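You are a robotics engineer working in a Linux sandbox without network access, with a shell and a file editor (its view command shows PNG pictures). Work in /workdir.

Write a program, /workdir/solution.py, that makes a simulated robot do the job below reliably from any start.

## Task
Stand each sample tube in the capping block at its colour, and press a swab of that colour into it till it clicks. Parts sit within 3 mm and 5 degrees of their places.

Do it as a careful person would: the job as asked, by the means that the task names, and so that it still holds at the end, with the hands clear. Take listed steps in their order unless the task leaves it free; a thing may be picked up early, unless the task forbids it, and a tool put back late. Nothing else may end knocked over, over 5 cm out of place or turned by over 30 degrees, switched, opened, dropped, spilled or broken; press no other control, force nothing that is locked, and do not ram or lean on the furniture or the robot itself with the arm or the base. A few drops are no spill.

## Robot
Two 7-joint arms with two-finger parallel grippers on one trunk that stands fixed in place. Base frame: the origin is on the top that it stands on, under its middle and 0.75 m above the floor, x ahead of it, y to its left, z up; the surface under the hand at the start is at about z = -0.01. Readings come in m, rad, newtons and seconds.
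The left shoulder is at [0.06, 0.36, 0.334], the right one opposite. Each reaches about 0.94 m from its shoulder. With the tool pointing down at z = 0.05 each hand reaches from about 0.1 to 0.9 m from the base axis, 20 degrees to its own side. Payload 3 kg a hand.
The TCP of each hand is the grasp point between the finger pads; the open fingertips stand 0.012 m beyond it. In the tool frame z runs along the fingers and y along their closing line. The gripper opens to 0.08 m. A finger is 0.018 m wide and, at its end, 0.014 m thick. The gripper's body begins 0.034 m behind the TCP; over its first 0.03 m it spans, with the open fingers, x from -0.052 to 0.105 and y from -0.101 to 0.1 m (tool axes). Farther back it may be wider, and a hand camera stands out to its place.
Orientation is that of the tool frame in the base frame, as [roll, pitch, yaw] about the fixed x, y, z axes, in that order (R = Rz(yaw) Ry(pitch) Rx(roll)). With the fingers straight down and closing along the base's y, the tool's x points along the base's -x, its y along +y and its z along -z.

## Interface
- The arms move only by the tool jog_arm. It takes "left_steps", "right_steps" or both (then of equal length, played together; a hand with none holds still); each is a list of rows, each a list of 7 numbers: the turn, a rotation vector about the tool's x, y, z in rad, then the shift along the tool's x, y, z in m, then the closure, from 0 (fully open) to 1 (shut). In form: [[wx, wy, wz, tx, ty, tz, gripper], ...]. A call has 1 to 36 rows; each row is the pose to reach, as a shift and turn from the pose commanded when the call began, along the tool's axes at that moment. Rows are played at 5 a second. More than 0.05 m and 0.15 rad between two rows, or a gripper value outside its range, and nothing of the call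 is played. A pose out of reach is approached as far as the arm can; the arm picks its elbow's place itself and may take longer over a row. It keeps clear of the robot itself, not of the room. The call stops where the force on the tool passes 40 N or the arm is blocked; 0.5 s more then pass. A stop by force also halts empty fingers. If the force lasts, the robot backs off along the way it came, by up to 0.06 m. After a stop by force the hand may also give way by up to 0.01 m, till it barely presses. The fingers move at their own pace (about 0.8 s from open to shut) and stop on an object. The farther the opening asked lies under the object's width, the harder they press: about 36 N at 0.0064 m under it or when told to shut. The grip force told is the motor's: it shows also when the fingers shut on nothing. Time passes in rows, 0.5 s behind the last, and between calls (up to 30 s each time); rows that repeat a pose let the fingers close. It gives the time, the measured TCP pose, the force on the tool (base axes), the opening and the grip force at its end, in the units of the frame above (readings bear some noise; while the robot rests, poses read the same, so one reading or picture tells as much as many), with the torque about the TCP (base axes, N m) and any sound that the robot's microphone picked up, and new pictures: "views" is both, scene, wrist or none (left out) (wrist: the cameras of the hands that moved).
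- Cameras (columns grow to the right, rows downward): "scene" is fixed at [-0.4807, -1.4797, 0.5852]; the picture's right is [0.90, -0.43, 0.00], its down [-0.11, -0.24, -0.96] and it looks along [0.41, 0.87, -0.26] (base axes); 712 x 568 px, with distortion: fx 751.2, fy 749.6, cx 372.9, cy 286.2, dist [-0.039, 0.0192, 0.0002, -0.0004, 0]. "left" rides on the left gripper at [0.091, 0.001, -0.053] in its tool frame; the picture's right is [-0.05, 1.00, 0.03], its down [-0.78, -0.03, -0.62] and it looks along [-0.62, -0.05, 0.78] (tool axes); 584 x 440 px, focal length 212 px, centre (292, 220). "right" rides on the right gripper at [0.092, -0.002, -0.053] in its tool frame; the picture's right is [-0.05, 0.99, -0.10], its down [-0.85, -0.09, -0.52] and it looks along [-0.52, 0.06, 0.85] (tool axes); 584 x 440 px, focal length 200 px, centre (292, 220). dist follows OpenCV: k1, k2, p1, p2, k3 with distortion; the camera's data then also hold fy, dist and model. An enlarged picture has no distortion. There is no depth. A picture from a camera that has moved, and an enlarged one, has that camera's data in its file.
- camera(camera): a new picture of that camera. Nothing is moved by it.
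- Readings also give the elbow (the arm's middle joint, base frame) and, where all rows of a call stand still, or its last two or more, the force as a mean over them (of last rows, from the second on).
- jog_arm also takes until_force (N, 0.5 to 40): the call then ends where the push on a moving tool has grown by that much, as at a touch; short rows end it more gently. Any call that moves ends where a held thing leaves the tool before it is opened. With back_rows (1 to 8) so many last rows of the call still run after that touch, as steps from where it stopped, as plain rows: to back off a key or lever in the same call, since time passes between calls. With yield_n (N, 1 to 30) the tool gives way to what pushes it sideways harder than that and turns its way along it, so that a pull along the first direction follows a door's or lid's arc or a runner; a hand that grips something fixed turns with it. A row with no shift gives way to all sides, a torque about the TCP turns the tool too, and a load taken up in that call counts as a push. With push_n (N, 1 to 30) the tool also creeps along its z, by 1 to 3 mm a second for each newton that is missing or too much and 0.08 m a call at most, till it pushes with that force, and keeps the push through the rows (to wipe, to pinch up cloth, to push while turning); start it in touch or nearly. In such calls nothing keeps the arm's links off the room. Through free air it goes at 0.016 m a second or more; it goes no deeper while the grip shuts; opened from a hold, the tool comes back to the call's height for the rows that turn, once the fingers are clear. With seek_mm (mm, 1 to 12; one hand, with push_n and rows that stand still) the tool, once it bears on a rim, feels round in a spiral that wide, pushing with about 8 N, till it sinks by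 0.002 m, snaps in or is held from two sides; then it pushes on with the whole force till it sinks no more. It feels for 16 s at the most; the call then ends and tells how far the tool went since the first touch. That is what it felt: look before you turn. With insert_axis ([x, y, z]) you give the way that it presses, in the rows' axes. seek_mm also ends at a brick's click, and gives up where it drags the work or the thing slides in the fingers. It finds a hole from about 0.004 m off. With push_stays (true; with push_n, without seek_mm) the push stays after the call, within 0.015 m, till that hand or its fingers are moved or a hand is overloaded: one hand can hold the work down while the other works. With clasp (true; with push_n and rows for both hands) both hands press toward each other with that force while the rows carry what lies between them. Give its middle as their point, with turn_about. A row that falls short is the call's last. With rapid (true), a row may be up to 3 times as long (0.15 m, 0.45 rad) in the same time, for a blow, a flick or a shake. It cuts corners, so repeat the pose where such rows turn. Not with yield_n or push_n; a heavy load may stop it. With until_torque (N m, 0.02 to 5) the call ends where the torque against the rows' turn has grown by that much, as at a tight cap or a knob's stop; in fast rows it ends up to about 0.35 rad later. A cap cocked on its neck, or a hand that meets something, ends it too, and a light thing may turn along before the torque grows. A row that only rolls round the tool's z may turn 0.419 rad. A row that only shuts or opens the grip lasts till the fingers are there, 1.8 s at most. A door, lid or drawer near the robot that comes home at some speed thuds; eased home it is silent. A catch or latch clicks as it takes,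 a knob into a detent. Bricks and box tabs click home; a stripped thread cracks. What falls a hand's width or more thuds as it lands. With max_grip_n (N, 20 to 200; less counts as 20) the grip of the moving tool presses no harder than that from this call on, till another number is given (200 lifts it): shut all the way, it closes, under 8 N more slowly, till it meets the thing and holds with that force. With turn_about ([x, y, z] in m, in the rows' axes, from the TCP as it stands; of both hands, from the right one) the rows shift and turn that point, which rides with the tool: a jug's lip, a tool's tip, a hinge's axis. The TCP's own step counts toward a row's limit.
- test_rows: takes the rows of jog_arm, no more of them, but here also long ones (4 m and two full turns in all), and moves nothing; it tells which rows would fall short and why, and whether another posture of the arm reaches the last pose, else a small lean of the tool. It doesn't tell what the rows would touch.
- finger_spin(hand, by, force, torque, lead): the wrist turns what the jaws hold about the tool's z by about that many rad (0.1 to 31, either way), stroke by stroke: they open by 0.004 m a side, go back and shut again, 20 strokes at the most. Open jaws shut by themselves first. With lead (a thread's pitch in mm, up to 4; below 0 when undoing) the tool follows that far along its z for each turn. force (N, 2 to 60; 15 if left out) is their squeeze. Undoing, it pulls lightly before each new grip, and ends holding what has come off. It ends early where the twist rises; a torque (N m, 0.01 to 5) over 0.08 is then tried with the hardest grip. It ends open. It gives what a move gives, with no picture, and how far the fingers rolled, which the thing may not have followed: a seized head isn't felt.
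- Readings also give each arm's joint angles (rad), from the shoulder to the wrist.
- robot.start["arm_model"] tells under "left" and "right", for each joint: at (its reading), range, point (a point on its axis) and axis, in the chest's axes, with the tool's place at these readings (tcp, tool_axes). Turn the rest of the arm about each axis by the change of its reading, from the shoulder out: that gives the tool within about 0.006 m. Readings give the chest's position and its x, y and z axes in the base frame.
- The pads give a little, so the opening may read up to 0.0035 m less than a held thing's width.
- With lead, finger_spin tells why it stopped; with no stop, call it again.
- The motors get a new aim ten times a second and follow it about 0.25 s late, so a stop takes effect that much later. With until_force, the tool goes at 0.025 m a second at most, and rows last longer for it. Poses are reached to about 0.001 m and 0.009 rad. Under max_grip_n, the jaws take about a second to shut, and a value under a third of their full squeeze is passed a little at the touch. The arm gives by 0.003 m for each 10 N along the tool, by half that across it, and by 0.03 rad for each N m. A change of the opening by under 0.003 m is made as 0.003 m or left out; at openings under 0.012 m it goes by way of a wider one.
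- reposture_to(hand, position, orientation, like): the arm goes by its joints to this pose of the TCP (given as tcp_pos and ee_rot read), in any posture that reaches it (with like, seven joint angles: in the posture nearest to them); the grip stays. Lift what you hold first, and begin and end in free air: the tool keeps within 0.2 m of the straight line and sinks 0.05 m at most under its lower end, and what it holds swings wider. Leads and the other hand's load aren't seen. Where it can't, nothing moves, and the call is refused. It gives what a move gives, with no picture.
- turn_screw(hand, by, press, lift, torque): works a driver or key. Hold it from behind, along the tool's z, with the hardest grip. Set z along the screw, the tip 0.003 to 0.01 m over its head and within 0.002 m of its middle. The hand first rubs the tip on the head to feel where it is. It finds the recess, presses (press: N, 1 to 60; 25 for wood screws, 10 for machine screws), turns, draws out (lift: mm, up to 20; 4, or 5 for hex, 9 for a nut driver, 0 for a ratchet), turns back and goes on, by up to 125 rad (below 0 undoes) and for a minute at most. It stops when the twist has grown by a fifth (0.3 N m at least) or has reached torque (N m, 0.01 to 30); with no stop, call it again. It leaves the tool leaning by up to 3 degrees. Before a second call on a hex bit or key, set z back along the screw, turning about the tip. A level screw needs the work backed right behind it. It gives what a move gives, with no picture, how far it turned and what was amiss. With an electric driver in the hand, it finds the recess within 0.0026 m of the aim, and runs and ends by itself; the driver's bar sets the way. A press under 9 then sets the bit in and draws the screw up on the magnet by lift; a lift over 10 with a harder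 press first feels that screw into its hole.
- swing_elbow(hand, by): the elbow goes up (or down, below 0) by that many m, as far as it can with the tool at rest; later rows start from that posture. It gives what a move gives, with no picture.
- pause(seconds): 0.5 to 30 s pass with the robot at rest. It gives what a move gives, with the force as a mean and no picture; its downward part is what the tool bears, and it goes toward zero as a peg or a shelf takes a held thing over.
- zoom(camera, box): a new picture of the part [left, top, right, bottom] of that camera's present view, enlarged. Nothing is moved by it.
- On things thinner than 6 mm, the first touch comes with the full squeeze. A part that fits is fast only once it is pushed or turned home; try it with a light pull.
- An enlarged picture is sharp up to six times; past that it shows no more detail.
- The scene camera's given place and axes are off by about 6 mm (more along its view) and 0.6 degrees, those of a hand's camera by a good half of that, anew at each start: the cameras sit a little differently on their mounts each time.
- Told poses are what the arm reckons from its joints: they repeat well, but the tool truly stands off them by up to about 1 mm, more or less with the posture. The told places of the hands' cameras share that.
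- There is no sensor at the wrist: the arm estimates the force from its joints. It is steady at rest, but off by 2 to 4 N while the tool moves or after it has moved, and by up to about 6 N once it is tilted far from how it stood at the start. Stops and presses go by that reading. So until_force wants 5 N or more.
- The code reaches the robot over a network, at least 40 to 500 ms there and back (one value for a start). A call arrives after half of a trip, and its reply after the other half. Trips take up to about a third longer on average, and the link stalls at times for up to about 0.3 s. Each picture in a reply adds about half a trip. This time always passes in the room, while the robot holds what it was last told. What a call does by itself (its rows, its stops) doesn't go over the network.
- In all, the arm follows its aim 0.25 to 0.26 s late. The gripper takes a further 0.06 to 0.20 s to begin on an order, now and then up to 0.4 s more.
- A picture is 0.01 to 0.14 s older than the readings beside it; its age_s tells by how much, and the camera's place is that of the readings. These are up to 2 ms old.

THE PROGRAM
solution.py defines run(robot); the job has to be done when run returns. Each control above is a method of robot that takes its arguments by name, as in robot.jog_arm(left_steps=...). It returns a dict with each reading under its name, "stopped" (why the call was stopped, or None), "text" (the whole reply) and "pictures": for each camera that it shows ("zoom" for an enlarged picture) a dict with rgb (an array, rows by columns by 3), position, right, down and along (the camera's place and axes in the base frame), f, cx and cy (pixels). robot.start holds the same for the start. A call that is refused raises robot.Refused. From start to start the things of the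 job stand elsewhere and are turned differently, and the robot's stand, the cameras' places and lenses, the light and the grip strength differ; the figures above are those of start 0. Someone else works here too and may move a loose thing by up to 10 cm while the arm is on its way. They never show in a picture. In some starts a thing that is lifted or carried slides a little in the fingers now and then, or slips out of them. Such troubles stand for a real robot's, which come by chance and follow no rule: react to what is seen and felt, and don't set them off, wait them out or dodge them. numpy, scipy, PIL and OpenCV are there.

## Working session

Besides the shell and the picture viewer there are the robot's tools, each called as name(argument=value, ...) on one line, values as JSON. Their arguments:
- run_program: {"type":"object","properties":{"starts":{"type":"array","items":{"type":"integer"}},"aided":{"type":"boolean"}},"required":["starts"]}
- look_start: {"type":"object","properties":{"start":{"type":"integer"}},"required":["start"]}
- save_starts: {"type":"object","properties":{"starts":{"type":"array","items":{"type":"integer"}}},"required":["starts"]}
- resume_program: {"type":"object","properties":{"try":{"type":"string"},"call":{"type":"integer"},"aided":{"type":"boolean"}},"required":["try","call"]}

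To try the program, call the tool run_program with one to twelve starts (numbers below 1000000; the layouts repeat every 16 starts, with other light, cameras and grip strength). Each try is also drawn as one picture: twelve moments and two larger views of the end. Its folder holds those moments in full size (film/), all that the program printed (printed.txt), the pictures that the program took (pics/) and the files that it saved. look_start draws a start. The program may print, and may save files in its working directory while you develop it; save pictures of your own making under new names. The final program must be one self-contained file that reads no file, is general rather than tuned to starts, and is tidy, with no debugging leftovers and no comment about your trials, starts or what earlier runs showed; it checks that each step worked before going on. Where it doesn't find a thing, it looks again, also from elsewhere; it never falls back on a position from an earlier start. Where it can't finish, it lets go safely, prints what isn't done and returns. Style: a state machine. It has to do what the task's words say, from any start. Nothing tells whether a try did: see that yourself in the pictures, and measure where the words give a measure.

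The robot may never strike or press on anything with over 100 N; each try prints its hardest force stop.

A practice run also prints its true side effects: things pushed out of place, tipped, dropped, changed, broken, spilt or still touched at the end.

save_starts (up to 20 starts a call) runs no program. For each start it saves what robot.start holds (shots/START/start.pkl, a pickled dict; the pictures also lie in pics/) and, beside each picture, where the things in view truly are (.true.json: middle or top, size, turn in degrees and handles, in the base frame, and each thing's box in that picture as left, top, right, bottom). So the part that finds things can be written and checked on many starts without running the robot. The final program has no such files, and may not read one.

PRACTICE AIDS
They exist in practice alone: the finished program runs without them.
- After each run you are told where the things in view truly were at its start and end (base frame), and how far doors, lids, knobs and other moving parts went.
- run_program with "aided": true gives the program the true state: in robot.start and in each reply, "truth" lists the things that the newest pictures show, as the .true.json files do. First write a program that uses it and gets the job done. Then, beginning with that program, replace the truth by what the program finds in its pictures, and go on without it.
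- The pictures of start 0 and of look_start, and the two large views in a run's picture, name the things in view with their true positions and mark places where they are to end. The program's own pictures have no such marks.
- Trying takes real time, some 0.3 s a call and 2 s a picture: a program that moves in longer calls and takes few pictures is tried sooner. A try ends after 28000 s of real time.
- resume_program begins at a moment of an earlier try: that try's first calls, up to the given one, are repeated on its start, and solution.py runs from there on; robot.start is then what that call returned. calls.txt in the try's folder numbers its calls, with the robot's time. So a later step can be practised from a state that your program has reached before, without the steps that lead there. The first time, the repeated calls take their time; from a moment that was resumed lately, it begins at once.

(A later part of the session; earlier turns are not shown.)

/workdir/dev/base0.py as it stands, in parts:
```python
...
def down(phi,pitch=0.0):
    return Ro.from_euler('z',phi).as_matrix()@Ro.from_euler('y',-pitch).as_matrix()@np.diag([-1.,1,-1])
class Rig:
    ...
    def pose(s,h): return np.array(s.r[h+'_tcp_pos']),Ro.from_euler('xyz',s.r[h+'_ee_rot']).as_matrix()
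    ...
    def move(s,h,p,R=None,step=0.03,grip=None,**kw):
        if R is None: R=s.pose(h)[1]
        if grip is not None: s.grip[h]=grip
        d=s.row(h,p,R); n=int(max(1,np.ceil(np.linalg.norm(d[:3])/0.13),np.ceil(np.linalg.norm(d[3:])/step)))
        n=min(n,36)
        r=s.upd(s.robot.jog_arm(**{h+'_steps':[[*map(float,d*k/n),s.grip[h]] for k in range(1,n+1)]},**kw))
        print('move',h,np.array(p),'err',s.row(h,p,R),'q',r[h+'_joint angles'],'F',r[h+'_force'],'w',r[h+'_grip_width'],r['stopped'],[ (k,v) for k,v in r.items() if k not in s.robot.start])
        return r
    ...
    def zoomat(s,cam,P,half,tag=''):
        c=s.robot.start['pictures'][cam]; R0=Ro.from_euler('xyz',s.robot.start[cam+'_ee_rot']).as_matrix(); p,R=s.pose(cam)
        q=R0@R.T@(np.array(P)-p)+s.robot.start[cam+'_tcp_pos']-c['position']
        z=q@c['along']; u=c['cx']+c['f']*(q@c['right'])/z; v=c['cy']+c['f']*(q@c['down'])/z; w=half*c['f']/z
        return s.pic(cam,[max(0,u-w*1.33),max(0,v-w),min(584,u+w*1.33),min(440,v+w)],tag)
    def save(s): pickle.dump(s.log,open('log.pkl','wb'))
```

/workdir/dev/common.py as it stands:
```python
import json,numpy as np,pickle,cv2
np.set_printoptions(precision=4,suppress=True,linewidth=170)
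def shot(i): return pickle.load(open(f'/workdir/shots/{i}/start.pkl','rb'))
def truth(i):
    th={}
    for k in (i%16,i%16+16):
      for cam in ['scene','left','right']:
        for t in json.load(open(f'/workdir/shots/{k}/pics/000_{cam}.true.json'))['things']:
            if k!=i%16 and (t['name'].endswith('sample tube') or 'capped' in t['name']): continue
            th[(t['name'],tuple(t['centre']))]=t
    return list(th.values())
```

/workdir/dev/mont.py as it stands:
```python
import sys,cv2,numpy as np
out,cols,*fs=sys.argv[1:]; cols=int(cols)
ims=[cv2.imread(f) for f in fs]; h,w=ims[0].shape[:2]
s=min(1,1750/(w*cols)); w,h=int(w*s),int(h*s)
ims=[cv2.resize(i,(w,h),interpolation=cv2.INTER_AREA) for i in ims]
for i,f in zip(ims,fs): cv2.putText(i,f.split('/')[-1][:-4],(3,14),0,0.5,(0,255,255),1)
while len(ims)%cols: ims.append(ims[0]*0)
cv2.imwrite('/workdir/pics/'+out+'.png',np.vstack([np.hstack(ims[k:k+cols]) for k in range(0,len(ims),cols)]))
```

run_program(starts=[7], aided=true)

```text
start 7: the program ran to its end; ended at 63 s after 114 calls; force stops 0; side effects: none; picture: runs/006_start7/film.png
truly, at the start (base frame, m): red sample tube middle [0.309, 0.31, 0.05], turned 134.0 degrees; blue sample tube middle [0.257, 0.307, 0.05], turned 128.0 degrees; green sample tube middle [0.312, 0.266, 0.05], turned -82.0 degrees; red sample tube middle [0.262, 0.219, 0.05], turned 117.0 degrees; blue sample tube middle [0.314, 0.222, 0.05], turned 140.0 degrees; green sample tube middle [0.26, 0.263, 0.05], turned 110.0 degrees; red capped swab middle [0.251, -0.244, 0.066], turned -134.0 degrees; blue capped swab middle [0.236, -0.33, 0.066], turned -27.0 degrees; green capped swab middle [0.287, -0.34, 0.066], turned -128.0 degrees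; red capped swab middle [0.243, -0.287, 0.066], turned 17.0 degrees; blue capped swab middle [0.294, -0.296, 0.066], turned 124.0 degrees; green capped swab middle [0.302, -0.253, 0.066], turned -176.0 degrees; leaflet middle [0.553, 0.022, 0.127], turned -97.0 degrees; taped carton of sample tubes middle [0.634, 0.443, 0.074], turned -97.0 degrees; white tube holder middle [0.286, 0.265, 0.008], turned -87.0 degrees; white swab holder middle [0.269, -0.292, 0.045], turned -100.0 degrees
truly, at the end (base frame, m): red sample tube middle [0.309, 0.31, 0.05], turned 134.0 degrees; blue sample tube middle [0.257, 0.307, 0.05], turned 128.0 degrees; green sample tube middle [0.312, 0.266, 0.05], turned -82.0 degrees; red sample tube middle [0.262, 0.219, 0.05], turned 117.0 degrees; blue sample tube middle [0.314, 0.222, 0.05], turned 140.0 degrees; green sample tube middle [0.26, 0.263, 0.05], turned 110.0 degrees; red capped swab middle [0.251, -0.244, 0.066], turned -134.0 degrees; blue capped swab middle [0.236, -0.33, 0.066], turned -27.0 degrees; green capped swab middle [0.287, -0.34, 0.066], turned -128.0 degrees; red capped swab middle [0.243, -0.287, 0.066], turned 17.0 degrees; blue capped swab middle [0.294, -0.296, 0.066], turned 124.0 degrees; green capped swab middle [0.302, -0.253, 0.066], turned -176.0 degrees; leaflet middle [0.553, 0.022, 0.127], turned -97.0 degrees; white tube holder middle [0.286, 0.265, 0.008], turned -87.0 degrees
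23
inner 0.24 60 0 2 (1 is at the shoulder) 0.223
inner 0.24 0 -15 2  meet the robot's body 0.179
inner 0.24 0 -25 2  meet the robot's body 0.151
inner 0.24 -170 15 2 (1 is at the shoulder) 0.163
every row is in reach
every row is in reach
every row is in reach
outer 0.24 0 0 2 the arm is stretched 0.82 0.022
every row is in reach
every row is in reach
every row is in reach
every row is in reach
every row is in reach
outer 0.24 0 15 2 the arm is stretched 0.86 0.008
every row is in reach
every row is in reach
every row is in reach
every row is in reach
every row is in reach
every row is in reach
every row is in reach
outer 0.24 0 25 2 the arm is stretched 0.9 0.016
mast 0 [(0.1, 2, 's body', 0.027), (0.05, 2, 's body', 0.044), (0, 2, 's body', 0.114), (-0.05, 2, 's body', 0.054), (-0.1, 2, 's body', 0.064), (-0.15, 2, 's body', 0.043), (-0.2, 2, 's body', 0.162)]
mast -45 [(0.1, 2, 's body', 0.055), (0.05, 2, 's body', 0.089), (0, 2, 's body', 0.06), (-0.05, 2, 's body', 0.084), (-0.1, 2, 's body', 0.074), (-0.15, 2, 's body', 0.042), (-0.2, 2, 's body', 0.192)]
every row is in reach
mast -90 [(0.1, 0, 'None', 0), (0.05, 2, 's body', 0.027), (0, 2, 's body', 0.111), (-0.05, 2, 's body', 0.021), (-0.1, 2, 's body', 0.052), (-0.15, 2, 's body', 0.043), (-0.2, 2, 'er arm', 0.131)]
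every row is in reach
mast -135 [(0.1, 0, 'None', 0), (0.05, 2, 's body', 0.042), (0, 2, 's body', 0.062), (-0.05, 2, 's body', 0.092), (-0.1, 2, 's body', 0.064), (-0.15, 2, 's body', 0.031), (-0.2, 2, 'er arm', 0.131)]
mast -180 [(0.1, 2, 's body', 0.028), (0.05, 2, 's body', 0.044), (0, 2, 's body', 0.062), (-0.05, 2, 's body', 0.052), (-0.1, 2, 's body', 0.042), (-0.15, 2, 's body', 0.031), (-0.2, 2, 's body', 0.162)]
mast -220 [(0.1, 2, 's body', 0.058), (0.05, 2, 's body', 0.081), (0, 2, 's body', 0.056), (-0.05, 2, 's body', 0.043), (-0.1, 2, 's body', 0.031), (-0.15, 2, 's body', 0.021), (-0.2, 2, 's body', 0.19)]
base 0 [(0.1, 3, 's body', -0.159), (0.15, 3, 's body', -0.186), (0.2, 3, 's body', -0.255)]
base -45 [(0.1, 3, 'er arm', -0.179), (0.15, 3, 's body', -0.178), (0.2, 3, 's body', -0.208)]
base -90 [(0.1, 3, 'er arm', -0.179), (0.15, 3, 'er arm', -0.225), (0.2, 3, 's body', -0.247)]
base -135 [(0.1, 3, 'er arm', -0.179), (0.15, 3, 'er arm', -0.225), (0.2, 3, 'er arm', -0.277)]
base -180 [(0.1, 3, 's body', -0.158), (0.15, 3, 's body', -0.184), (0.2, 3, 'er arm', -0.275)]
base -220 [(0.1, 3, 'er arm', -0.171), (0.15, 3, 's body', -0.175), (0.2, 3, 's body', -0.208)]
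```

```bash
cd /workdir; cut -c1-200 runs/006_start7/printed.txt | head -28
```

```text
move right [ 0.55 -0.28  0.45] err [-0.      0.001   0.     -0.0002 -0.0002  0.0008] q [0.059, -0.209, 0.094, 1.998, 0.019, 1.351, 0.148] F [0.0, -0.7, 0.2] w 0.08 None [("right joints allow a turn ab
move right [ 0.41 -0.33  0.68] err [ 0.      0.      0.      0.0004 -0.0003 -0.0004] q [0.038, -0.424, 0.03, 1.578, 0.014, 1.984, 0.073] F [-1.0, 0.9, 0.5] w 0.08 None [("right joints allow a turn abo
move left [0.6  0.22 0.36] err [ 0.      0.      0.     -0.0006 -0.0001 -0.    ] q [0.157, 0.009, 0.098, 1.986, -0.002, 1.147, 0.255] F [2.0, 0.4, 1.8] w 0.08 None [("left joints allow a turn about th
move left [0.36 0.06 0.3 ] err [ 0.0056  0.002  -0.0002 -0.0005 -0.0001 -0.0002] q [0.461, -0.353, 0.316, 2.517, 0.126, 0.965, -0.099] F [1.8, -0.3, -1.8] w 0.08 None [("left joints allow a turn about
inner 0.1 0 0 2 (1 is at the shoulder) 0.257
inner 0.1 -90 0 2 (1 is at the shoulder) 0.257
inner 0.1 -170 0 2 (1 is at the shoulder) 0.272
inner 0.1 60 0 2 (1 is at the shoulder) 0.257
inner 0.1 0 -15 2 (1 is at the shoulder) 0.203
inner 0.1 0 -25 2 (1 is at the shoulder) 0.16
inner 0.1 -170 15 2 (1 is at the shoulder) 0.221
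every row is in reach
every row is in reach
every row is in reach
outer 0.1 0 0 2 the arm is stretched 0.82 0.014
every row is in reach
every row is in reach
every row is in reach
every row is in reach
every row is in reach
outer 0.1 0 15 2 the arm is stretched 0.86 0.005
every row is in reach
every row is in reach
every row is in reach
every row is in reach
every row is in reach
every row is in reach
every row is in reach
```

```bash
cd /workdir; sed -i "s/,\[ (k,v) for k,v in r.items() if k not in s.robot.start\]/,[ (k,v) for k,v in r.items() if k not in s.robot.start and 'allow' not in k]/" dev/base0.py; cat dev/base0.py > solution.py; cat >> solution.py <<'E'
def run(robot):
    g=Rig(robot); D=np.radians
    g.move('left',[0.6,0.25,0.36]); g.move('left',[0.36,0.25,0.32],down(D(-90),D(20)))
    h='right'
    g.move(h,[0.35,-0.1,0.33],down(D(60)))
    C=np.array([0.22,-0.005,0.03])
    for p,phi,pit in [([0.27,0.0,0.17],0,0),([0.22,0.03,0.17],90,0),([0.17,0.0,0.17],180,0),([0.22,0.03,0.15],90,25)]:
        g.move(h,p,down(D(phi),D(pit))); g.move(h,p,down(D(phi),D(pit))); g.zoomat(h,C,0.12,'block')
    g.move(h,[0.22,0.03,0.08],down(D(90)));g.move(h,[0.22,0.03,0.08],down(D(90))); g.zoomat(h,C,0.04,'blocknear')
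    g.move(h,[0.22,0.03,0.2],down(D(90)))
    T=np.array([0.262,0.219,0.1])
    g.move(h,T+[0,0,0.04],grip=0.55); g.move(h,T+[0,0,0.04],down(D(90))); g.zoomat(h,T-[0,0,0.03],0.04,'pretube')
    g.move(h,T+[0,0,-0.015],down(D(90))); g.move(h,T+[0,0,-0.015],down(D(90)));g.zoomat(h,T-[0,0,0.03],0.04,'attube')
    r=g.move(h,T+[0,0,-0.015],down(D(90)),grip=1); print(r['text']); g.zoomat(h,T-[0,0,0.03],0.04,'griptube')
    g.move(h,T+[0,0,0.14],down(D(90))); g.zoomat(h,T+[0,0,0.125],0.04,'heldtube')
    P=np.array([0.36,0.13,0.31]); g.move(h,P);g.move(h,P); g.zoomat('left',P-[0,0,0.035],0.06,'sidetube'); g.zoomat('left',P-[0,0,0.08],0.025,'sidetubefoot')
    g.move(h,T+[0,0,0.14],down(D(90))); g.move(h,T+[0,0,0.015],down(D(90)));g.move(h,T+[0,0,0.015],down(D(90))); r=g.move(h,T+[0,0,-0.02],down(D(90)),step=0.003,until_force=6); print(r['text'])
    g.move(h,g.pose(h)[0],grip=0.55); g.move(h,T+[0,0,0.15]); g.move(h,[0.4,-0.15,0.36],down(D(90),D(20)));g.move(h,[0.42,-0.45,0.6],down(D(0)))
    h='left'
    S=np.array([0.251,-0.244,0.121])
    g.move(h,S+[0,0,0.15],down(D(-90)),grip=0.55);g.move(h,S+[0,0,0.04],down(D(-90)));g.move(h,S+[0,0,0.04],down(D(-90))); g.zoomat(h,S-[0,0,0.01],0.04,'preswab')
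    g.move(h,S-[0,0,0.01],down(D(-90)));g.move(h,S-[0,0,0.01],down(D(-90)));g.zoomat(h,S-[0,0,0.03],0.04,'atswab')
    g.move(h,S-[0,0,0.01],down(D(-90)),grip=1);g.zoomat(h,S-[0,0,0.03],0.04,'gripswab')
    g.move(h,S+[0,0,0.14],down(D(-90)));g.zoomat(h,S+[0,0,0.11],0.045,'heldswab')
    P=np.array([0.36,0.05,0.31]); g.move(h,P);g.move('right',[0.36,-0.07,0.31],down(D(90),D(20)));g.move(h,P); g.zoomat('right',P-[0,0,0.04],0.06,'sideswab'); g.zoomat('right',P-[0,0,0.01],0.025,'sideswabcap')
    g.save()
E
```

```text
(no output)
```

run_program(starts=[7], aided=true)

```text
start 7: the program crashed; ended at 47 s after 29 calls; force stops 0; side effects: none; picture: runs/007_start7/film.png
truly, at the start (base frame, m): red sample tube middle [0.309, 0.31, 0.05], turned 134.0 degrees; blue sample tube middle [0.257, 0.307, 0.05], turned 128.0 degrees; green sample tube middle [0.312, 0.266, 0.05], turned -82.0 degrees; red sample tube middle [0.262, 0.219, 0.05], turned 117.0 degrees; blue sample tube middle [0.314, 0.222, 0.05], turned 140.0 degrees; green sample tube middle [0.26, 0.263, 0.05], turned 110.0 degrees; red capped swab middle [0.251, -0.244, 0.066], turned -134.0 degrees; blue capped swab middle [0.236, -0.33, 0.066], turned -27.0 degrees; green capped swab middle [0.287, -0.34, 0.066], turned -128.0 degrees; red capped swab middle [0.243, -0.287, 0.066], turned 17.0 degrees; blue capped swab middle [0.294, -0.296, 0.066], turned 124.0 degrees; green capped swab middle [0.302, -0.253, 0.066], turned -176.0 degrees; leaflet middle [0.553, 0.022, 0.127], turned -97.0 degrees; taped carton of sample tubes middle [0.634, 0.443, 0.074], turned -97.0 degrees; white tube holder middle [0.286, 0.265, 0.008], turned -87.0 degrees; white swab holder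 middle [0.269, -0.292, 0.045], turned -100.0 degrees
truly, at the end (base frame, m): red sample tube middle [0.309, 0.31, 0.05], turned 134.0 degrees; blue sample tube middle [0.257, 0.307, 0.05], turned 128.0 degrees; green sample tube middle [0.312, 0.266, 0.05], turned -82.0 degrees; red sample tube middle [0.262, 0.219, 0.05], turned 117.0 degrees; blue sample tube middle [0.314, 0.222, 0.05], turned 140.0 degrees; green sample tube middle [0.26, 0.263, 0.05], turned 110.0 degrees; red capped swab middle [0.251, -0.244, 0.066], turned -134.0 degrees; blue capped swab middle [0.236, -0.33, 0.066], turned -27.0 degrees; red capped swab middle [0.243, -0.287, 0.066], turned 17.0 degrees; green capped swab middle [0.302, -0.253, 0.066], turned -176.0 degrees; white tube holder middle [0.286, 0.265, 0.008], turned -87.0 degrees; leaflet middle [0.553, 0.022, 0.127], turned -97.0 degrees; taped carton of sample tubes middle [0.634, 0.443, 0.074], turned -97.0 degrees
right hand out of reach, approached as far as the arm can', 'row 1 (row 1: the arm would meet the other arm; short by 0.021 m and 0.0 rad)')]
clock: 44.5
left_tcp_pos: [0.3606, 0.2498, 0.3202]
left_ee_rot: [3.14, 0.349, 1.571]
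left_force: [2.1, 1.4, 0.3]
left_ft_torque: [-0.13, 0.2, -0.3]
left_grip_width: 0.08
left_finger_force: 0.0
left_joint angles: [0.414, -0.801, -0.22, 2.836, 0.211, 1.014, -1.424]
left_elbow: [-0.0891, 0.445, 0.6119]
right_tcp_pos: [0.2577, 0.2016, 0.1456]
right_ee_rot: [-3.14, 0.0, -1.573]
right_force: [-0.2, -0.6, -0.6]
right_ft_torque: [0.05, -0.18, -0.02]
right_grip_width: 0.0
right_finger_force: 30.9
right_joint angles: [1.15, 0.394, 0.084, 2.051, -0.054, 0.696, -0.3]
right_elbow: [0.134, -0.1769, 0.5941]
right hand out of reach, approached as far as the arm can: row 1 (row 1: the arm would meet the other arm; short by 0.021 m and 0.0 rad)
right joints allow a turn about the tool's z of: [2.618, -0.349]
chest position: [0.0001, -0.0001, 0.3342]
chest axes: [[1.0, 0.0, 0.0], [0.0, 1.0, 0.0], [0.0, 0.0, 1.0]]
head pan, tilt: [0.047, 1.134]
move right [0.262 0.219 0.24 ] err [-0.0016 -0.     -0.0022 -0.0174 -0.0044 -0.0944] q [1.15, 0.394, 0.084, 2.051, -0.054, 0.696, -0.3] F [-0.3, -0.5, -0.5] w 0.0 None [('right hand out of reach, approached as far as the arm can', 'row 1 (row 1: the arm would meet the other arm; short by 0.024 m and 0.0 rad)')]
Traceback (most recent call last):
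  File "solution.py", line 45, in run
    g.move(h,T+[0,0,0.14],down(D(90))); g.zoomat(h,T+[0,0,0.125],0.04,'heldtube')
                                        ~~~~~~~~^^^^^^^^^^^^^^^^^^^^^^^^^^^^^^^^^
  File "solution.py", line 29, in zoomat
    return s.pic(cam,[max(0,u-w*1.33),max(0,v-w),min(584,u+w*1.33),min(440,v+w)],tag)
           ~~~~~^^^^^^^^^^^^^^^^^^^^^^^^^^^^^^^^^^^^^^^^^^^^^^^^^^^^^^^^^^^^^^^^^^^^^
  File "solution.py", line 23, in pic
    r=s.robot.zoom(camera=cam,box=[int(b) for b in box]) if box is not None else s.robot.camera(camera=cam)
      ~~~~~~~~~~~~^^^^^^^^^^^^^^^^^^^^^^^^^^^^^^^^^^^^^^
Refused: 700 is not a number from 0 to 440
```

```bash
cd /workdir; F=$(ls runs/007_start7/pics/*.png | grep -v 000_); python3 dev/mont.py m1 3 $(echo $F | cut -d' ' -f1,2,5,6,7,8,9,10,11); python3 dev/mont.py m2 3 $(echo $F | cut -d' ' -f12-17)
```

```text
Traceback (most recent call last):
  File "/workdir/dev/mont.py", line 3, in <module>
    ims=[cv2.imread(f) for f in fs]; h,w=ims[0].shape[:2]
                                         ~~~^^^
IndexError: list index out of range
```

View /workdir/pics/m1.png

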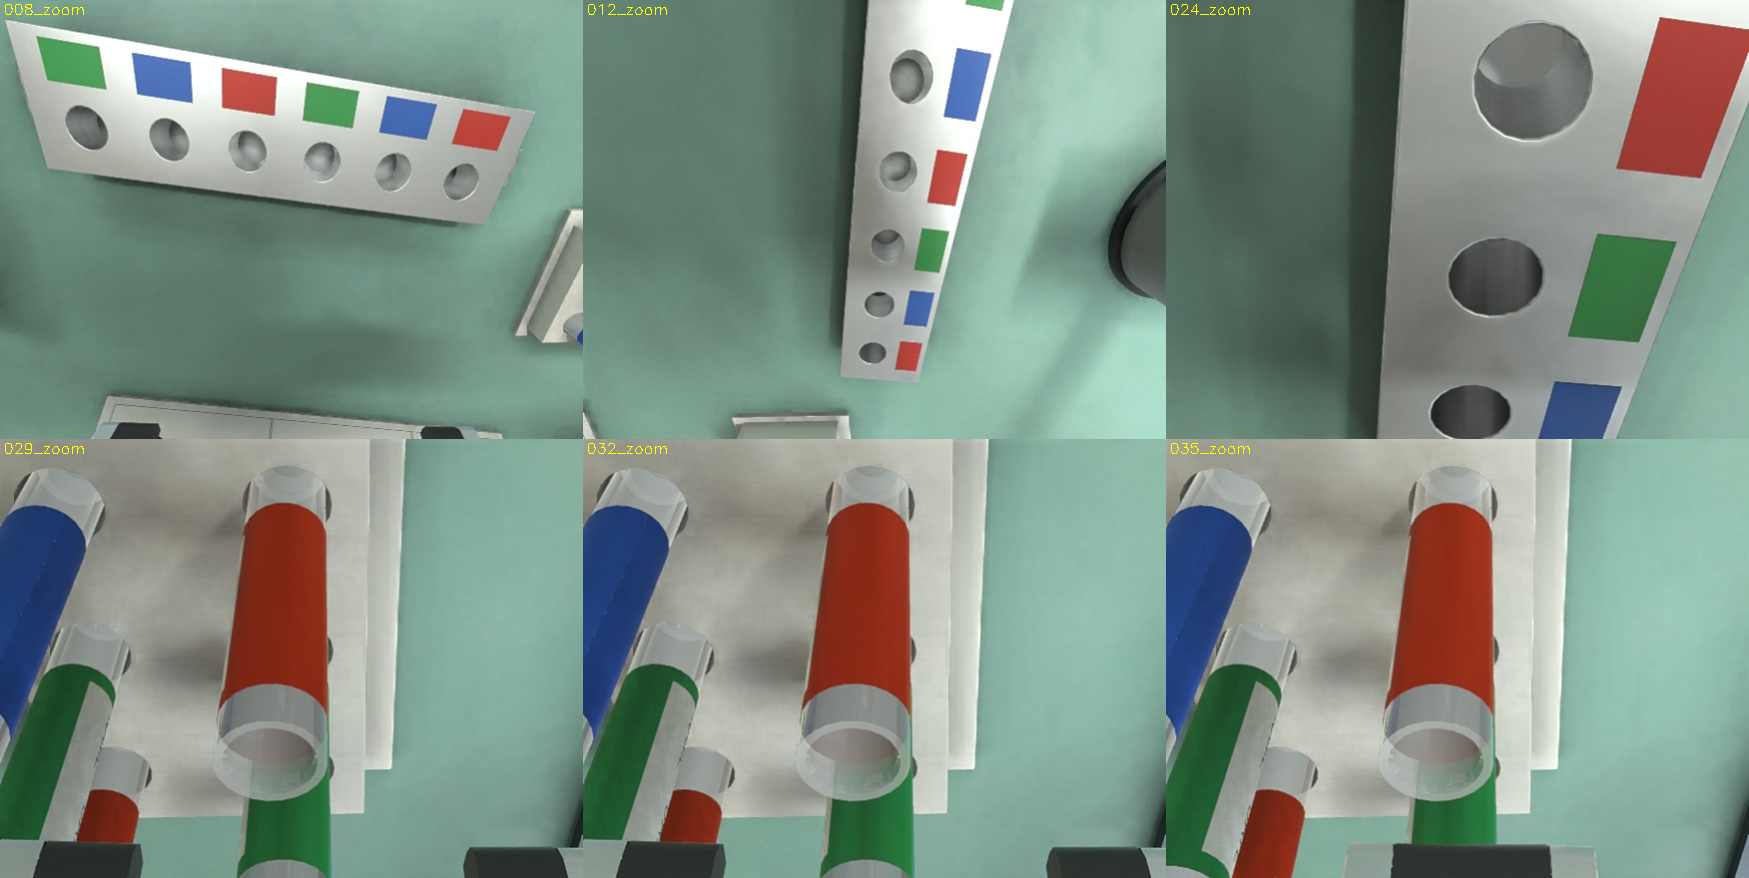

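View /workdir/pics/m2.png

```text
The path /workdir/pics/m2.png does not exist. Please provide a valid path.
```

```bash
cd /workdir; python3 - <<'E'
s=open('solution.py').read()
s=s.replace("g.move('left',[0.36,0.25,0.32],down(D(-90),D(20)))","g.move('left',[0.45,0.45,0.6],down(D(-60)))")
s=s.replace("P=np.array([0.36,0.13,0.31]); g.move(h,P);g.move(h,P);","P=np.array([0.38,0.03,0.31]); g.move(h,P);g.move('left',[0.38,0.22,0.32],down(D(-90),D(25)));g.move(h,P);")
s=s.replace("'sidetubefoot')\n","'sidetubefoot');g.zoomat('left',P,0.025,'sidetubetop');g.move('left',[0.45,0.45,0.6],down(D(-60)))\n")
s=s.replace("g.move(h,S+[0,0,0.15],down(D(-90)),grip=0.55)","g.move(h,[0.4,0,0.35]);g.move(h,S+[0,0,0.15],down(D(-90)),grip=0.55)")
s=s.replace("[0.36,-0.07,0.31],down(D(90),D(20))","[0.36,-0.13,0.31],down(D(90),D(25))")
s=s.replace("; print(r['text'])","")
open('solution.py','w').write(s)
E
```

```text
(no output)
```

run_program(starts=[7], aided=true)

```text
start 7: the program ran to its end; ended at 111 s after 61 calls; force stops 0; side effects: sample swab is still touched; picture: runs/008_start7/film.png
truly, at the start (base frame, m): red sample tube middle [0.309, 0.31, 0.05], turned 134.0 degrees; blue sample tube middle [0.257, 0.307, 0.05], turned 128.0 degrees; green sample tube middle [0.312, 0.266, 0.05], turned -82.0 degrees; red sample tube middle [0.262, 0.219, 0.05], turned 117.0 degrees; blue sample tube middle [0.314, 0.222, 0.05], turned 140.0 degrees; green sample tube middle [0.26, 0.263, 0.05], turned 110.0 degrees; red capped swab middle [0.251, -0.244, 0.066], turned -134.0 degrees; blue capped swab middle [0.236, -0.33, 0.066], turned -27.0 degrees; green capped swab middle [0.287, -0.34, 0.066], turned -128.0 degrees; red capped swab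 middle [0.243, -0.287, 0.066], turned 17.0 degrees; blue capped swab middle [0.294, -0.296, 0.066], turned 124.0 degrees; green capped swab middle [0.302, -0.253, 0.066], turned -176.0 degrees; leaflet middle [0.553, 0.022, 0.127], turned -97.0 degrees; taped carton of sample tubes middle [0.634, 0.443, 0.074], turned -97.0 degrees; white tube holder middle [0.286, 0.265, 0.008], turned -87.0 degrees; white swab holder middle [0.269, -0.292, 0.045], turned -100.0 degrees
truly, at the end (base frame, m): red sample tube middle [0.309, 0.31, 0.05], turned 134.0 degrees; blue sample tube middle [0.257, 0.307, 0.05], turned 128.0 degrees; green sample tube middle [0.312, 0.266, 0.05], turned -82.0 degrees; red sample tube middle [0.261, 0.22, 0.05], turned 116.0 degrees; blue sample tube middle [0.314, 0.222, 0.05], turned 140.0 degrees; green sample tube middle [0.26, 0.263, 0.05], turned 110.0 degrees; red capped swab middle [0.36, 0.051, 0.265], turned -134.0 degrees; blue capped swab middle [0.235, -0.33, 0.066], turned -27.0 degrees; green capped swab middle [0.287, -0.339, 0.066], turned -128.0 degrees; red capped swab middle [0.243, -0.287, 0.066], turned 17.0 degrees; blue capped swab middle [0.294, -0.296, 0.066], turned 124.0 degrees; green capped swab middle [0.302, -0.253, 0.066], turned -177.0 degrees; leaflet middle [0.553, 0.022, 0.127], turned -97.0 degrees; white swab holder middle [0.269, -0.291, 0.045], turned -100.0 degrees; white tube holder middle [0.286, 0.265, 0.008], turned -87.0 degrees
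 force', [3.26, -0.67, 1.58]), ('right_mean force', [-0.25, 0.06, 0.45])]
move right [0.262 0.219 0.25 ] err [ 0.      0.      0.     -0.0006 -0.0004 -0.    ] q [1.096, 0.281, 0.148, 1.918, -0.052, 0.951, -0.3] F [0.7, 1.4, -1.1] w 0.036 None []
move right [ 0.4  -0.15  0.36] err [ 0.0032  0.0019  0.0045  0.0004  0.0009 -0.0005] q [0.801, -0.597, -0.335, 2.608, 0.152, 0.939, -1.15] F [-0.6, -0.9, -0.6] w 0.036 None []
move right [ 0.42 -0.45  0.6 ] err [ 0.0016  0.004  -0.0056 -0.0016 -0.0002  0.0008] q [0.154, -0.525, -0.26, 1.869, -0.129, 1.778, -0.094] F [0.0, -0.8, -0.8] w 0.036 None []
move left [0.4  0.   0.35] err [-0.     -0.002  -0.      0.0002  0.0006 -0.0006] q [0.372, -0.187, 0.422, 2.218, 0.084, 1.094, -0.3] F [1.4, -2.0, -0.1] w 0.08 None []
move left [ 0.251 -0.244  0.271] err [ 0.0036 -0.      0.0012 -0.0002  0.0004  0.0011] q [0.696, 0.375, 0.635, 1.808, -0.258, 1.042, -0.138] F [1.3, -1.5, 0.5] w 0.036 None []
move left [ 0.251 -0.244  0.161] err [ 0.0036 -0.      0.0012 -0.      0.0006 -0.0008] q [0.752, 0.538, 0.559, 1.88, -0.38, 0.831, -0.059] F [2.2, -0.5, 0.8] w 0.036 None []
move left [ 0.251 -0.244  0.161] err [-0.0056  0.      0.0022 -0.0002 -0.0009  0.0005] q [0.745, 0.539, 0.564, 1.876, -0.372, 0.834, -0.07] F [1.7, 0.8, 0.4] w 0.036 None []
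move left [ 0.251 -0.244  0.111] err [-0.0056 -0.     -0.0068  0.0005 -0.0002 -0.0005] q [0.782, 0.63, 0.517, 1.874, -0.433, 0.75, -0.042] F [1.3, 0.2, -0.9] w 0.036 None []
move left [ 0.251 -0.244  0.111] err [ 0.0036 -0.      0.0022  0.0002  0.0003  0.0006] q [0.787, 0.625, 0.51, 1.878, -0.438, 0.75, -0.026] F [1.5, -0.4, -1.3] w 0.036 None []
move left [ 0.251 -0.244  0.111] err [ 0.0036 -0.      0.0022  0.0001  0.0002  0.0004] q [0.787, 0.625, 0.51, 1.876, -0.438, 0.75, -0.026] F [1.6, -0.6, -1.3] w 0.018 None []
move left [ 0.251 -0.244  0.261] err [-0.0056  0.002   0.0012 -0.0015 -0.001  -0.0004] q [0.698, 0.386, 0.628, 1.824, -0.257, 1.016, -0.143] F [2.0, -1.0, -0.3] w 0.018 None []
move left [0.36 0.05 0.31] err [ 0.002  -0.002  -0.001   0.0007 -0.0004 -0.0001] q [0.393, -0.346, 0.393, 2.471, 0.159, 1.0, -0.894] F [0.9, 0.1, -0.7] w 0.018 None []
move right [ 0.36 -0.13  0.31] err [-0.0008 -0.0033  0.0016 -0.0001  0.0014  0.0004] q [0.895, -0.656, -0.37, 2.803, 0.206, 0.73, -1.14] F [0.0, -1.8, -0.4] w 0.036 None []
move left [0.36 0.05 0.31] err [ 0.      0.      0.     -0.0003 -0.0004  0.0003] q [0.393, -0.349, 0.391, 2.475, 0.159, 1.0, -0.897] F [2.1, 0.1, -0.5] w 0.018 None []
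```

```bash
cd /workdir; F=$(ls runs/008_start7/pics/*.png | grep -v 000_); python3 dev/mont.py m1 3 $(echo $F | cut -d' ' -f7-12); python3 dev/mont.py m2 3 $(echo $F | cut -d' ' -f13-18)
```

```text
(no output)
```

View /workdir/pics/m1.png

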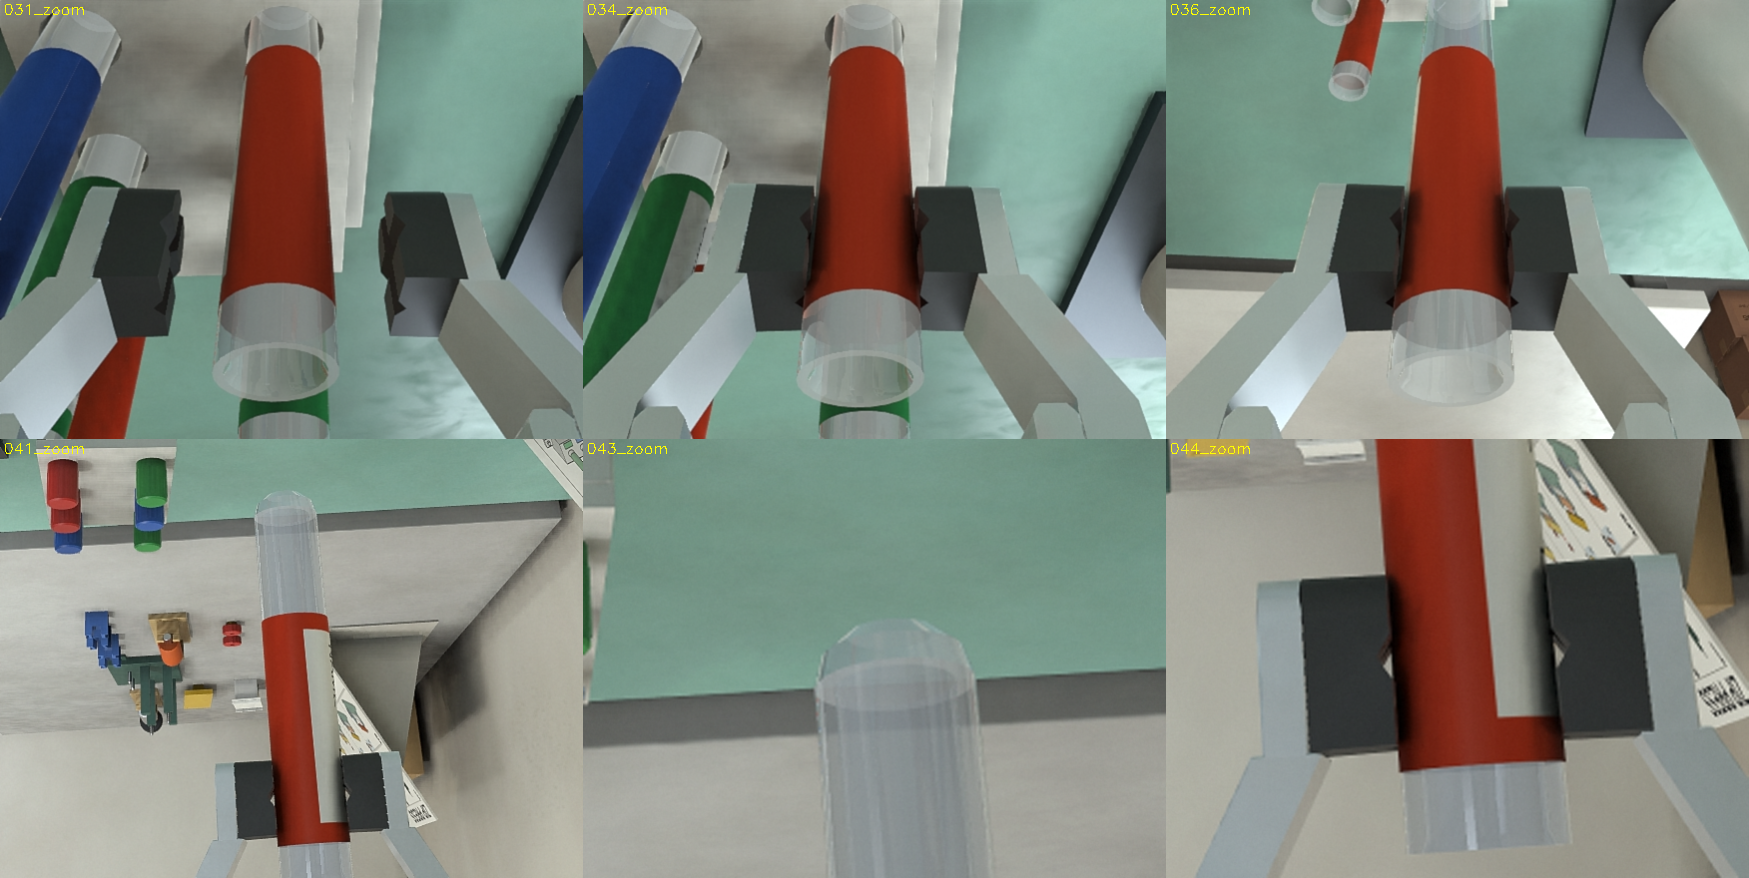

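View /workdir/pics/m2.png

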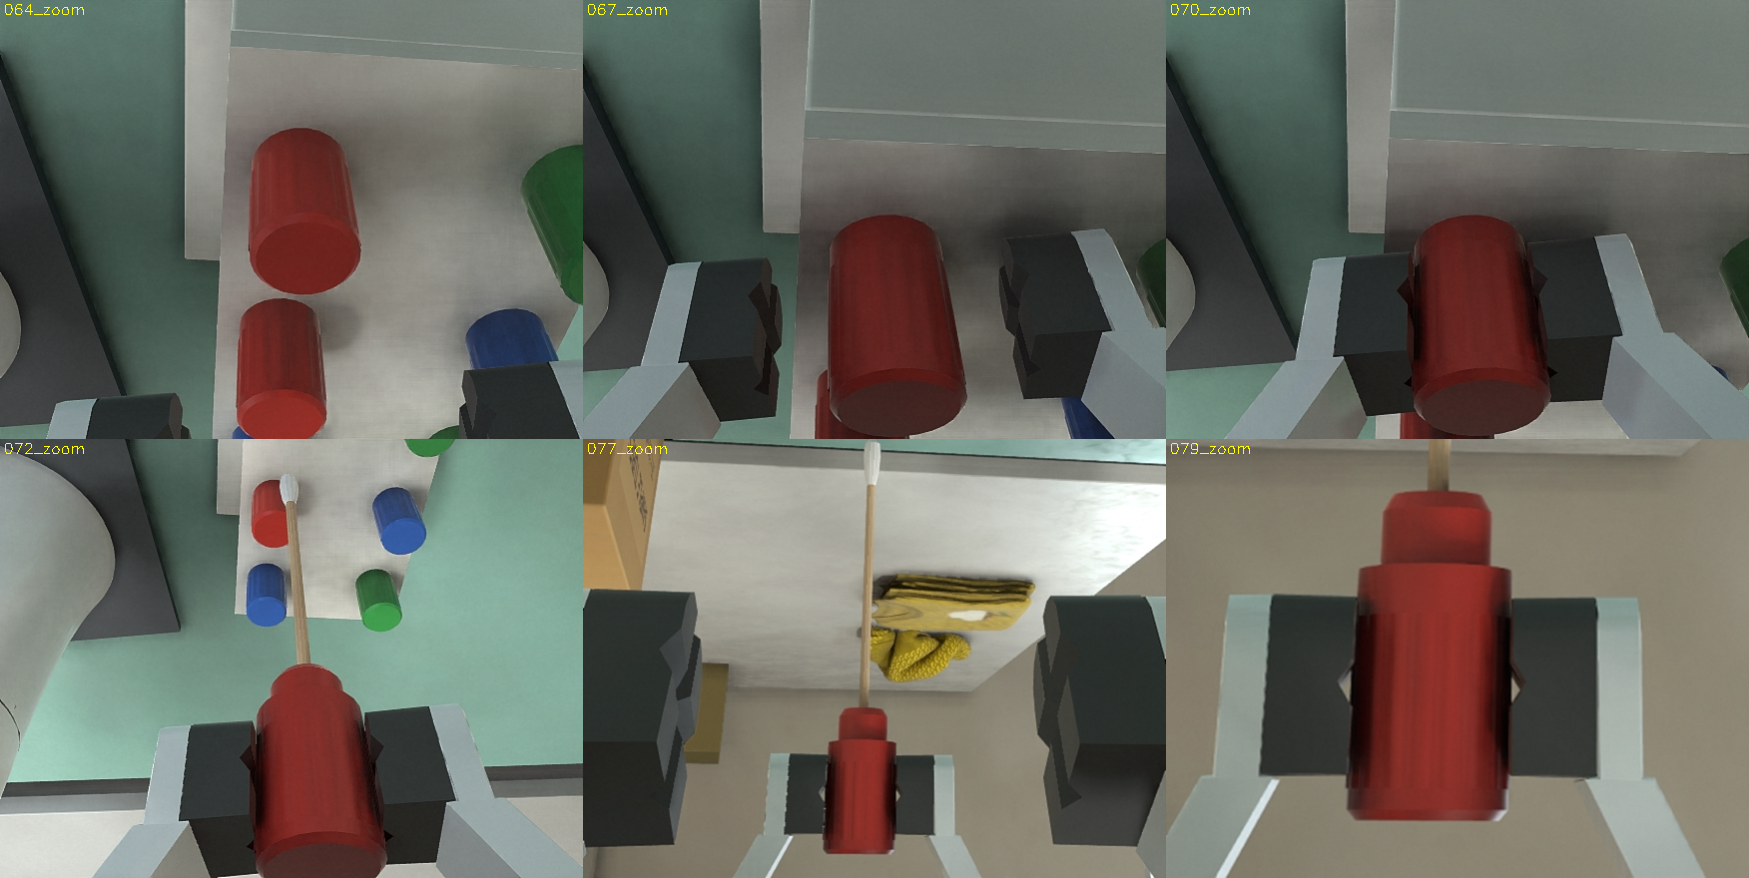

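```bash
cd /workdir; mkdir -p src; cat > dev/meas.py <<'E'
from common import *
from scipy.spatial.transform import Rotation as Ro
from scipy.optimize import least_squares
from scipy.ndimage import map_coordinates, gaussian_filter1d
L=pickle.load(open('/workdir/runs/008_start7/log.pkl','rb'))
def cam(p,c):
    M=np.array([p['right'],p['down'],p['along']]); u,s,vt=np.linalg.svd(M); M=u@vt
    return p['position']+M.T@c[3:6], Ro.from_rotvec(c[:3]).as_matrix()@M
def proj(p,c,P):
    o,M=cam(p,c); q=(P-o)@M.T; return q[...,:2]/q[...,2:]*p['f']*(1+(c[6] if len(c)>6 else 0))+[p['cx'],p['cy']]
def pur(a,k):
    o=np.maximum(a[...,(k+1)%3],a[...,(k+2)%3]); return (a[...,k]-o)/(a[...,k]+8)
def trace(p,c,P,T,O,col,reach):
    uv=proj(p,c,P); t=proj(p,c,P+1e-4*T)-uv; n=np.c_[t[:,1],-t[:,0]]; n/=np.linalg.norm(n,axis=1)[:,None]
    n*=np.sign(((proj(p,c,P+1e-4*O)-uv)*n).sum(1))[:,None]
    s=np.arange(-reach-4,reach+4.01,0.5); G=(uv[:,None]+s[None,:,None]*n[:,None]).astype(np.float32)
    pr=cv2.remap(p['rgb'].astype(np.float32),G[...,0],G[...,1],cv2.INTER_CUBIC)
    g=np.linalg.norm(gaussian_filter1d(pr,1.5,axis=1,order=1),axis=2)
    pu=np.stack([pur(pr,k) for k in range(3)],-1)[np.arange(len(P)),:,np.maximum(col,0)]
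    drop=np.roll(pu,5,1)-np.roll(pu,-5,1); drop[col<0]=1
    sc=g*np.clip(drop,0,0.3); sc[:,:8]=0; sc[:,-8:]=0
    sc*=(g>=np.roll(g,1,1))&(g>=np.roll(g,-1,1))
    k=sc.argmax(1); i=np.arange(len(P)); a,b,d=g[i,k-1],g[i,k],g[i,k+1]
    off=s[k]+0.25*(a-d)/(a-2*b+d-1e-9)
    ok=(drop[i,k]>0.15)&(sc[i,k]>0)&(G.min((1,2))>0)&(G[...,0].max(1)<583)&(G[...,1].max(1)<439)
    return uv+off[:,None]*n,n,ok
def block(b,dim):
    pitch,la,lb,off,rad,dz=dim; u=np.array([np.cos(b[3]),np.sin(b[3]),0]); w=np.array([-u[1],u[0],0]); P=[];T=[];O=[];C=[]
    t=np.linspace(-.4,.4,6)[:,None]; a=np.linspace(0,2*np.pi,24,endpoint=False)[:,None]
    for k in range(6):
        h=b[:3]+(k-2.5)*pitch*u; m=h-off*w
        for o,tt,lo,lt in [(u,w,la,lb),(-u,w,la,lb),(w,u,lb,la),(-w,u,lb,la)]:
            P.append(m+o*lo/2+t*tt*lt); T.append(0*t+tt); O.append(0*t+o); C+= [[0,2,1][k%3]]*6
        o=np.cos(a)*u+np.sin(a)*w; P.append(h+rad*o+[0,0,dz]); O.append(o); T.append(-np.sin(a)*u+np.cos(a)*w); C+=[-1]*24
    return np.vstack(P),np.vstack(T),np.vstack(O),np.array(C)
if __name__=='__main__':
  V=[e['pic'] for e in L if e['tag'].startswith('block')]
  for freef in (1e-6,0.02):
    x=np.r_[np.zeros(7),0.22,-0.005,0.03,np.radians(-94),0.04,0.028,0.015,0.0265,0.01,0]; x0=x.copy()
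    sig=np.r_[[0.01]*3,[0.005]*3,freef,[1]*4,[0.01]*5,0.001]
    for reach in (25,12,6,3,3):
        M=[trace(p,x[:7],*block(x[7:11],x[11:]),reach) for p in V]
        if reach>6:
            C=block(x[7:11],x[11:])[3]; M=[(a,b,ok&(C>=0)) for a,b,ok in M]
        def res(x):
            P=block(x[7:11],x[11:])[0]
            return np.concatenate([((proj(p,x[:7],P)-m)*n).sum(1)[ok] for p,(m,n,ok) in zip(V,M)]+[(x-x0)/sig])
        r=least_squares(res,x,loss='soft_l1',f_scale=0.5,x_scale='jac'); x=r.x
    print(x[:7]*1000,x[7:11],x[11:]*1000,np.median(np.abs(r.fun)),len(r.fun))
    for p,(m,n,ok) in zip(V,M):
        r=least_squares(lambda b:((proj(p,x[:7],block(b,x[11:])[0])-m)*n).sum(1)[ok],x[7:11],loss='soft_l1',f_scale=0.5,x_scale='jac'); print('  ',(r.x-x[7:11])*1000,np.median(np.abs(r.fun)))
    if freef<1e-3: np.save('c7.npy',x)
  print([(e['tag'],e['pic']['f'],e['pic']['cx']) for e in L])
E
cd dev; python3 meas.py; grep -n "stopped\|touch" ../runs/008_start7/printed.txt | cut -c1-600
```

```text
[ 0.6614 -4.9747  3.2639  1.092   4.2199 -2.6692  0.    ] [ 0.2099 -0.0009  0.0307 -1.6453] [39.8538 39.8499 15.9237 26.3788  9.9461 -1.1638] 0.45975722147429265 1051
   [0.0268 0.0143 0.0516 0.6762] 0.3049963468021488
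   [-0.0542  0.0277 -0.2483 -0.3056] 0.4261698350997119
   [ 0.0441  0.0233  0.1621 -1.6088] 0.4421227620541379
   [-0.254   0.438  -0.7814  0.2917] 0.5122663668449313
   [ 0.0164 -0.0234  0.0763  0.7161] 0.5400967054770884
[ 0.455  -4.7738  2.6616  1.0814  4.2735 -2.7808  0.5277] [ 0.2099 -0.0009  0.0308 -1.6458] [39.8577 39.8531 15.9303 26.3346  9.9416 -1.133 ] 0.4530878230243136 1053
   [0.031  0.0163 0.0833 0.5952] 0.33509794645867963
   [-0.0302  0.0161 -0.1964  0.0487] 0.4159675779058898
   [ 0.0338  0.0299  0.1104 -1.6443] 0.4750251128708525
   [-0.2878  0.4972 -0.8938  0.2587] 0.5542765791928461
   [ 0.0051 -0.0323  0.0735  0.1951] 0.5092725933385983
[('block', 321.6, 310.6), ('block', 339.1, 303.3), ('block', 321.6, 293.4), ('block', 224.7, 292.0), ('blocknear', 604.7, 306.8), ('pretube', 803.8, 322.4), ('attube', 556.0, 314.3), ('griptube', 551.3, 311.6), ('heldtube', 551.3, 319.0), ('sidetube', 1024.1, 232.5), ('sidetubefoot', 2637.1, 175.2), ('sidetubetop', 2337.5, 130.2), ('preswab', 722.5, 280.0), ('atswab', 592.6, 269.0), ('gripswab', 589.3, 270.8), ('heldswab', 564.1, 277.9), ('sideswab', 957.8, 341.0), ('sideswabcap', 2149.2, 406.8)]
28:move right [0.262 0.219 0.08 ] err [-0.0004 -0.005   0.0018  0.0004  0.0002  0.0045] q [1.138, 0.564, 0.098, 1.965, -0.094, 0.623, -0.274] F [-0.1, 0.2, 0.8] w 0.018 stopped in row 13 (right hand): the force on the tool changed by as much as was asked; the commanded pose now lies on the row's line, as far along as the tool got [('stopped in row 13 (right hand)', "the force on the tool changed by as much as was asked; the commanded pose now lies on the row's line, as far along as the tool got")]
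```

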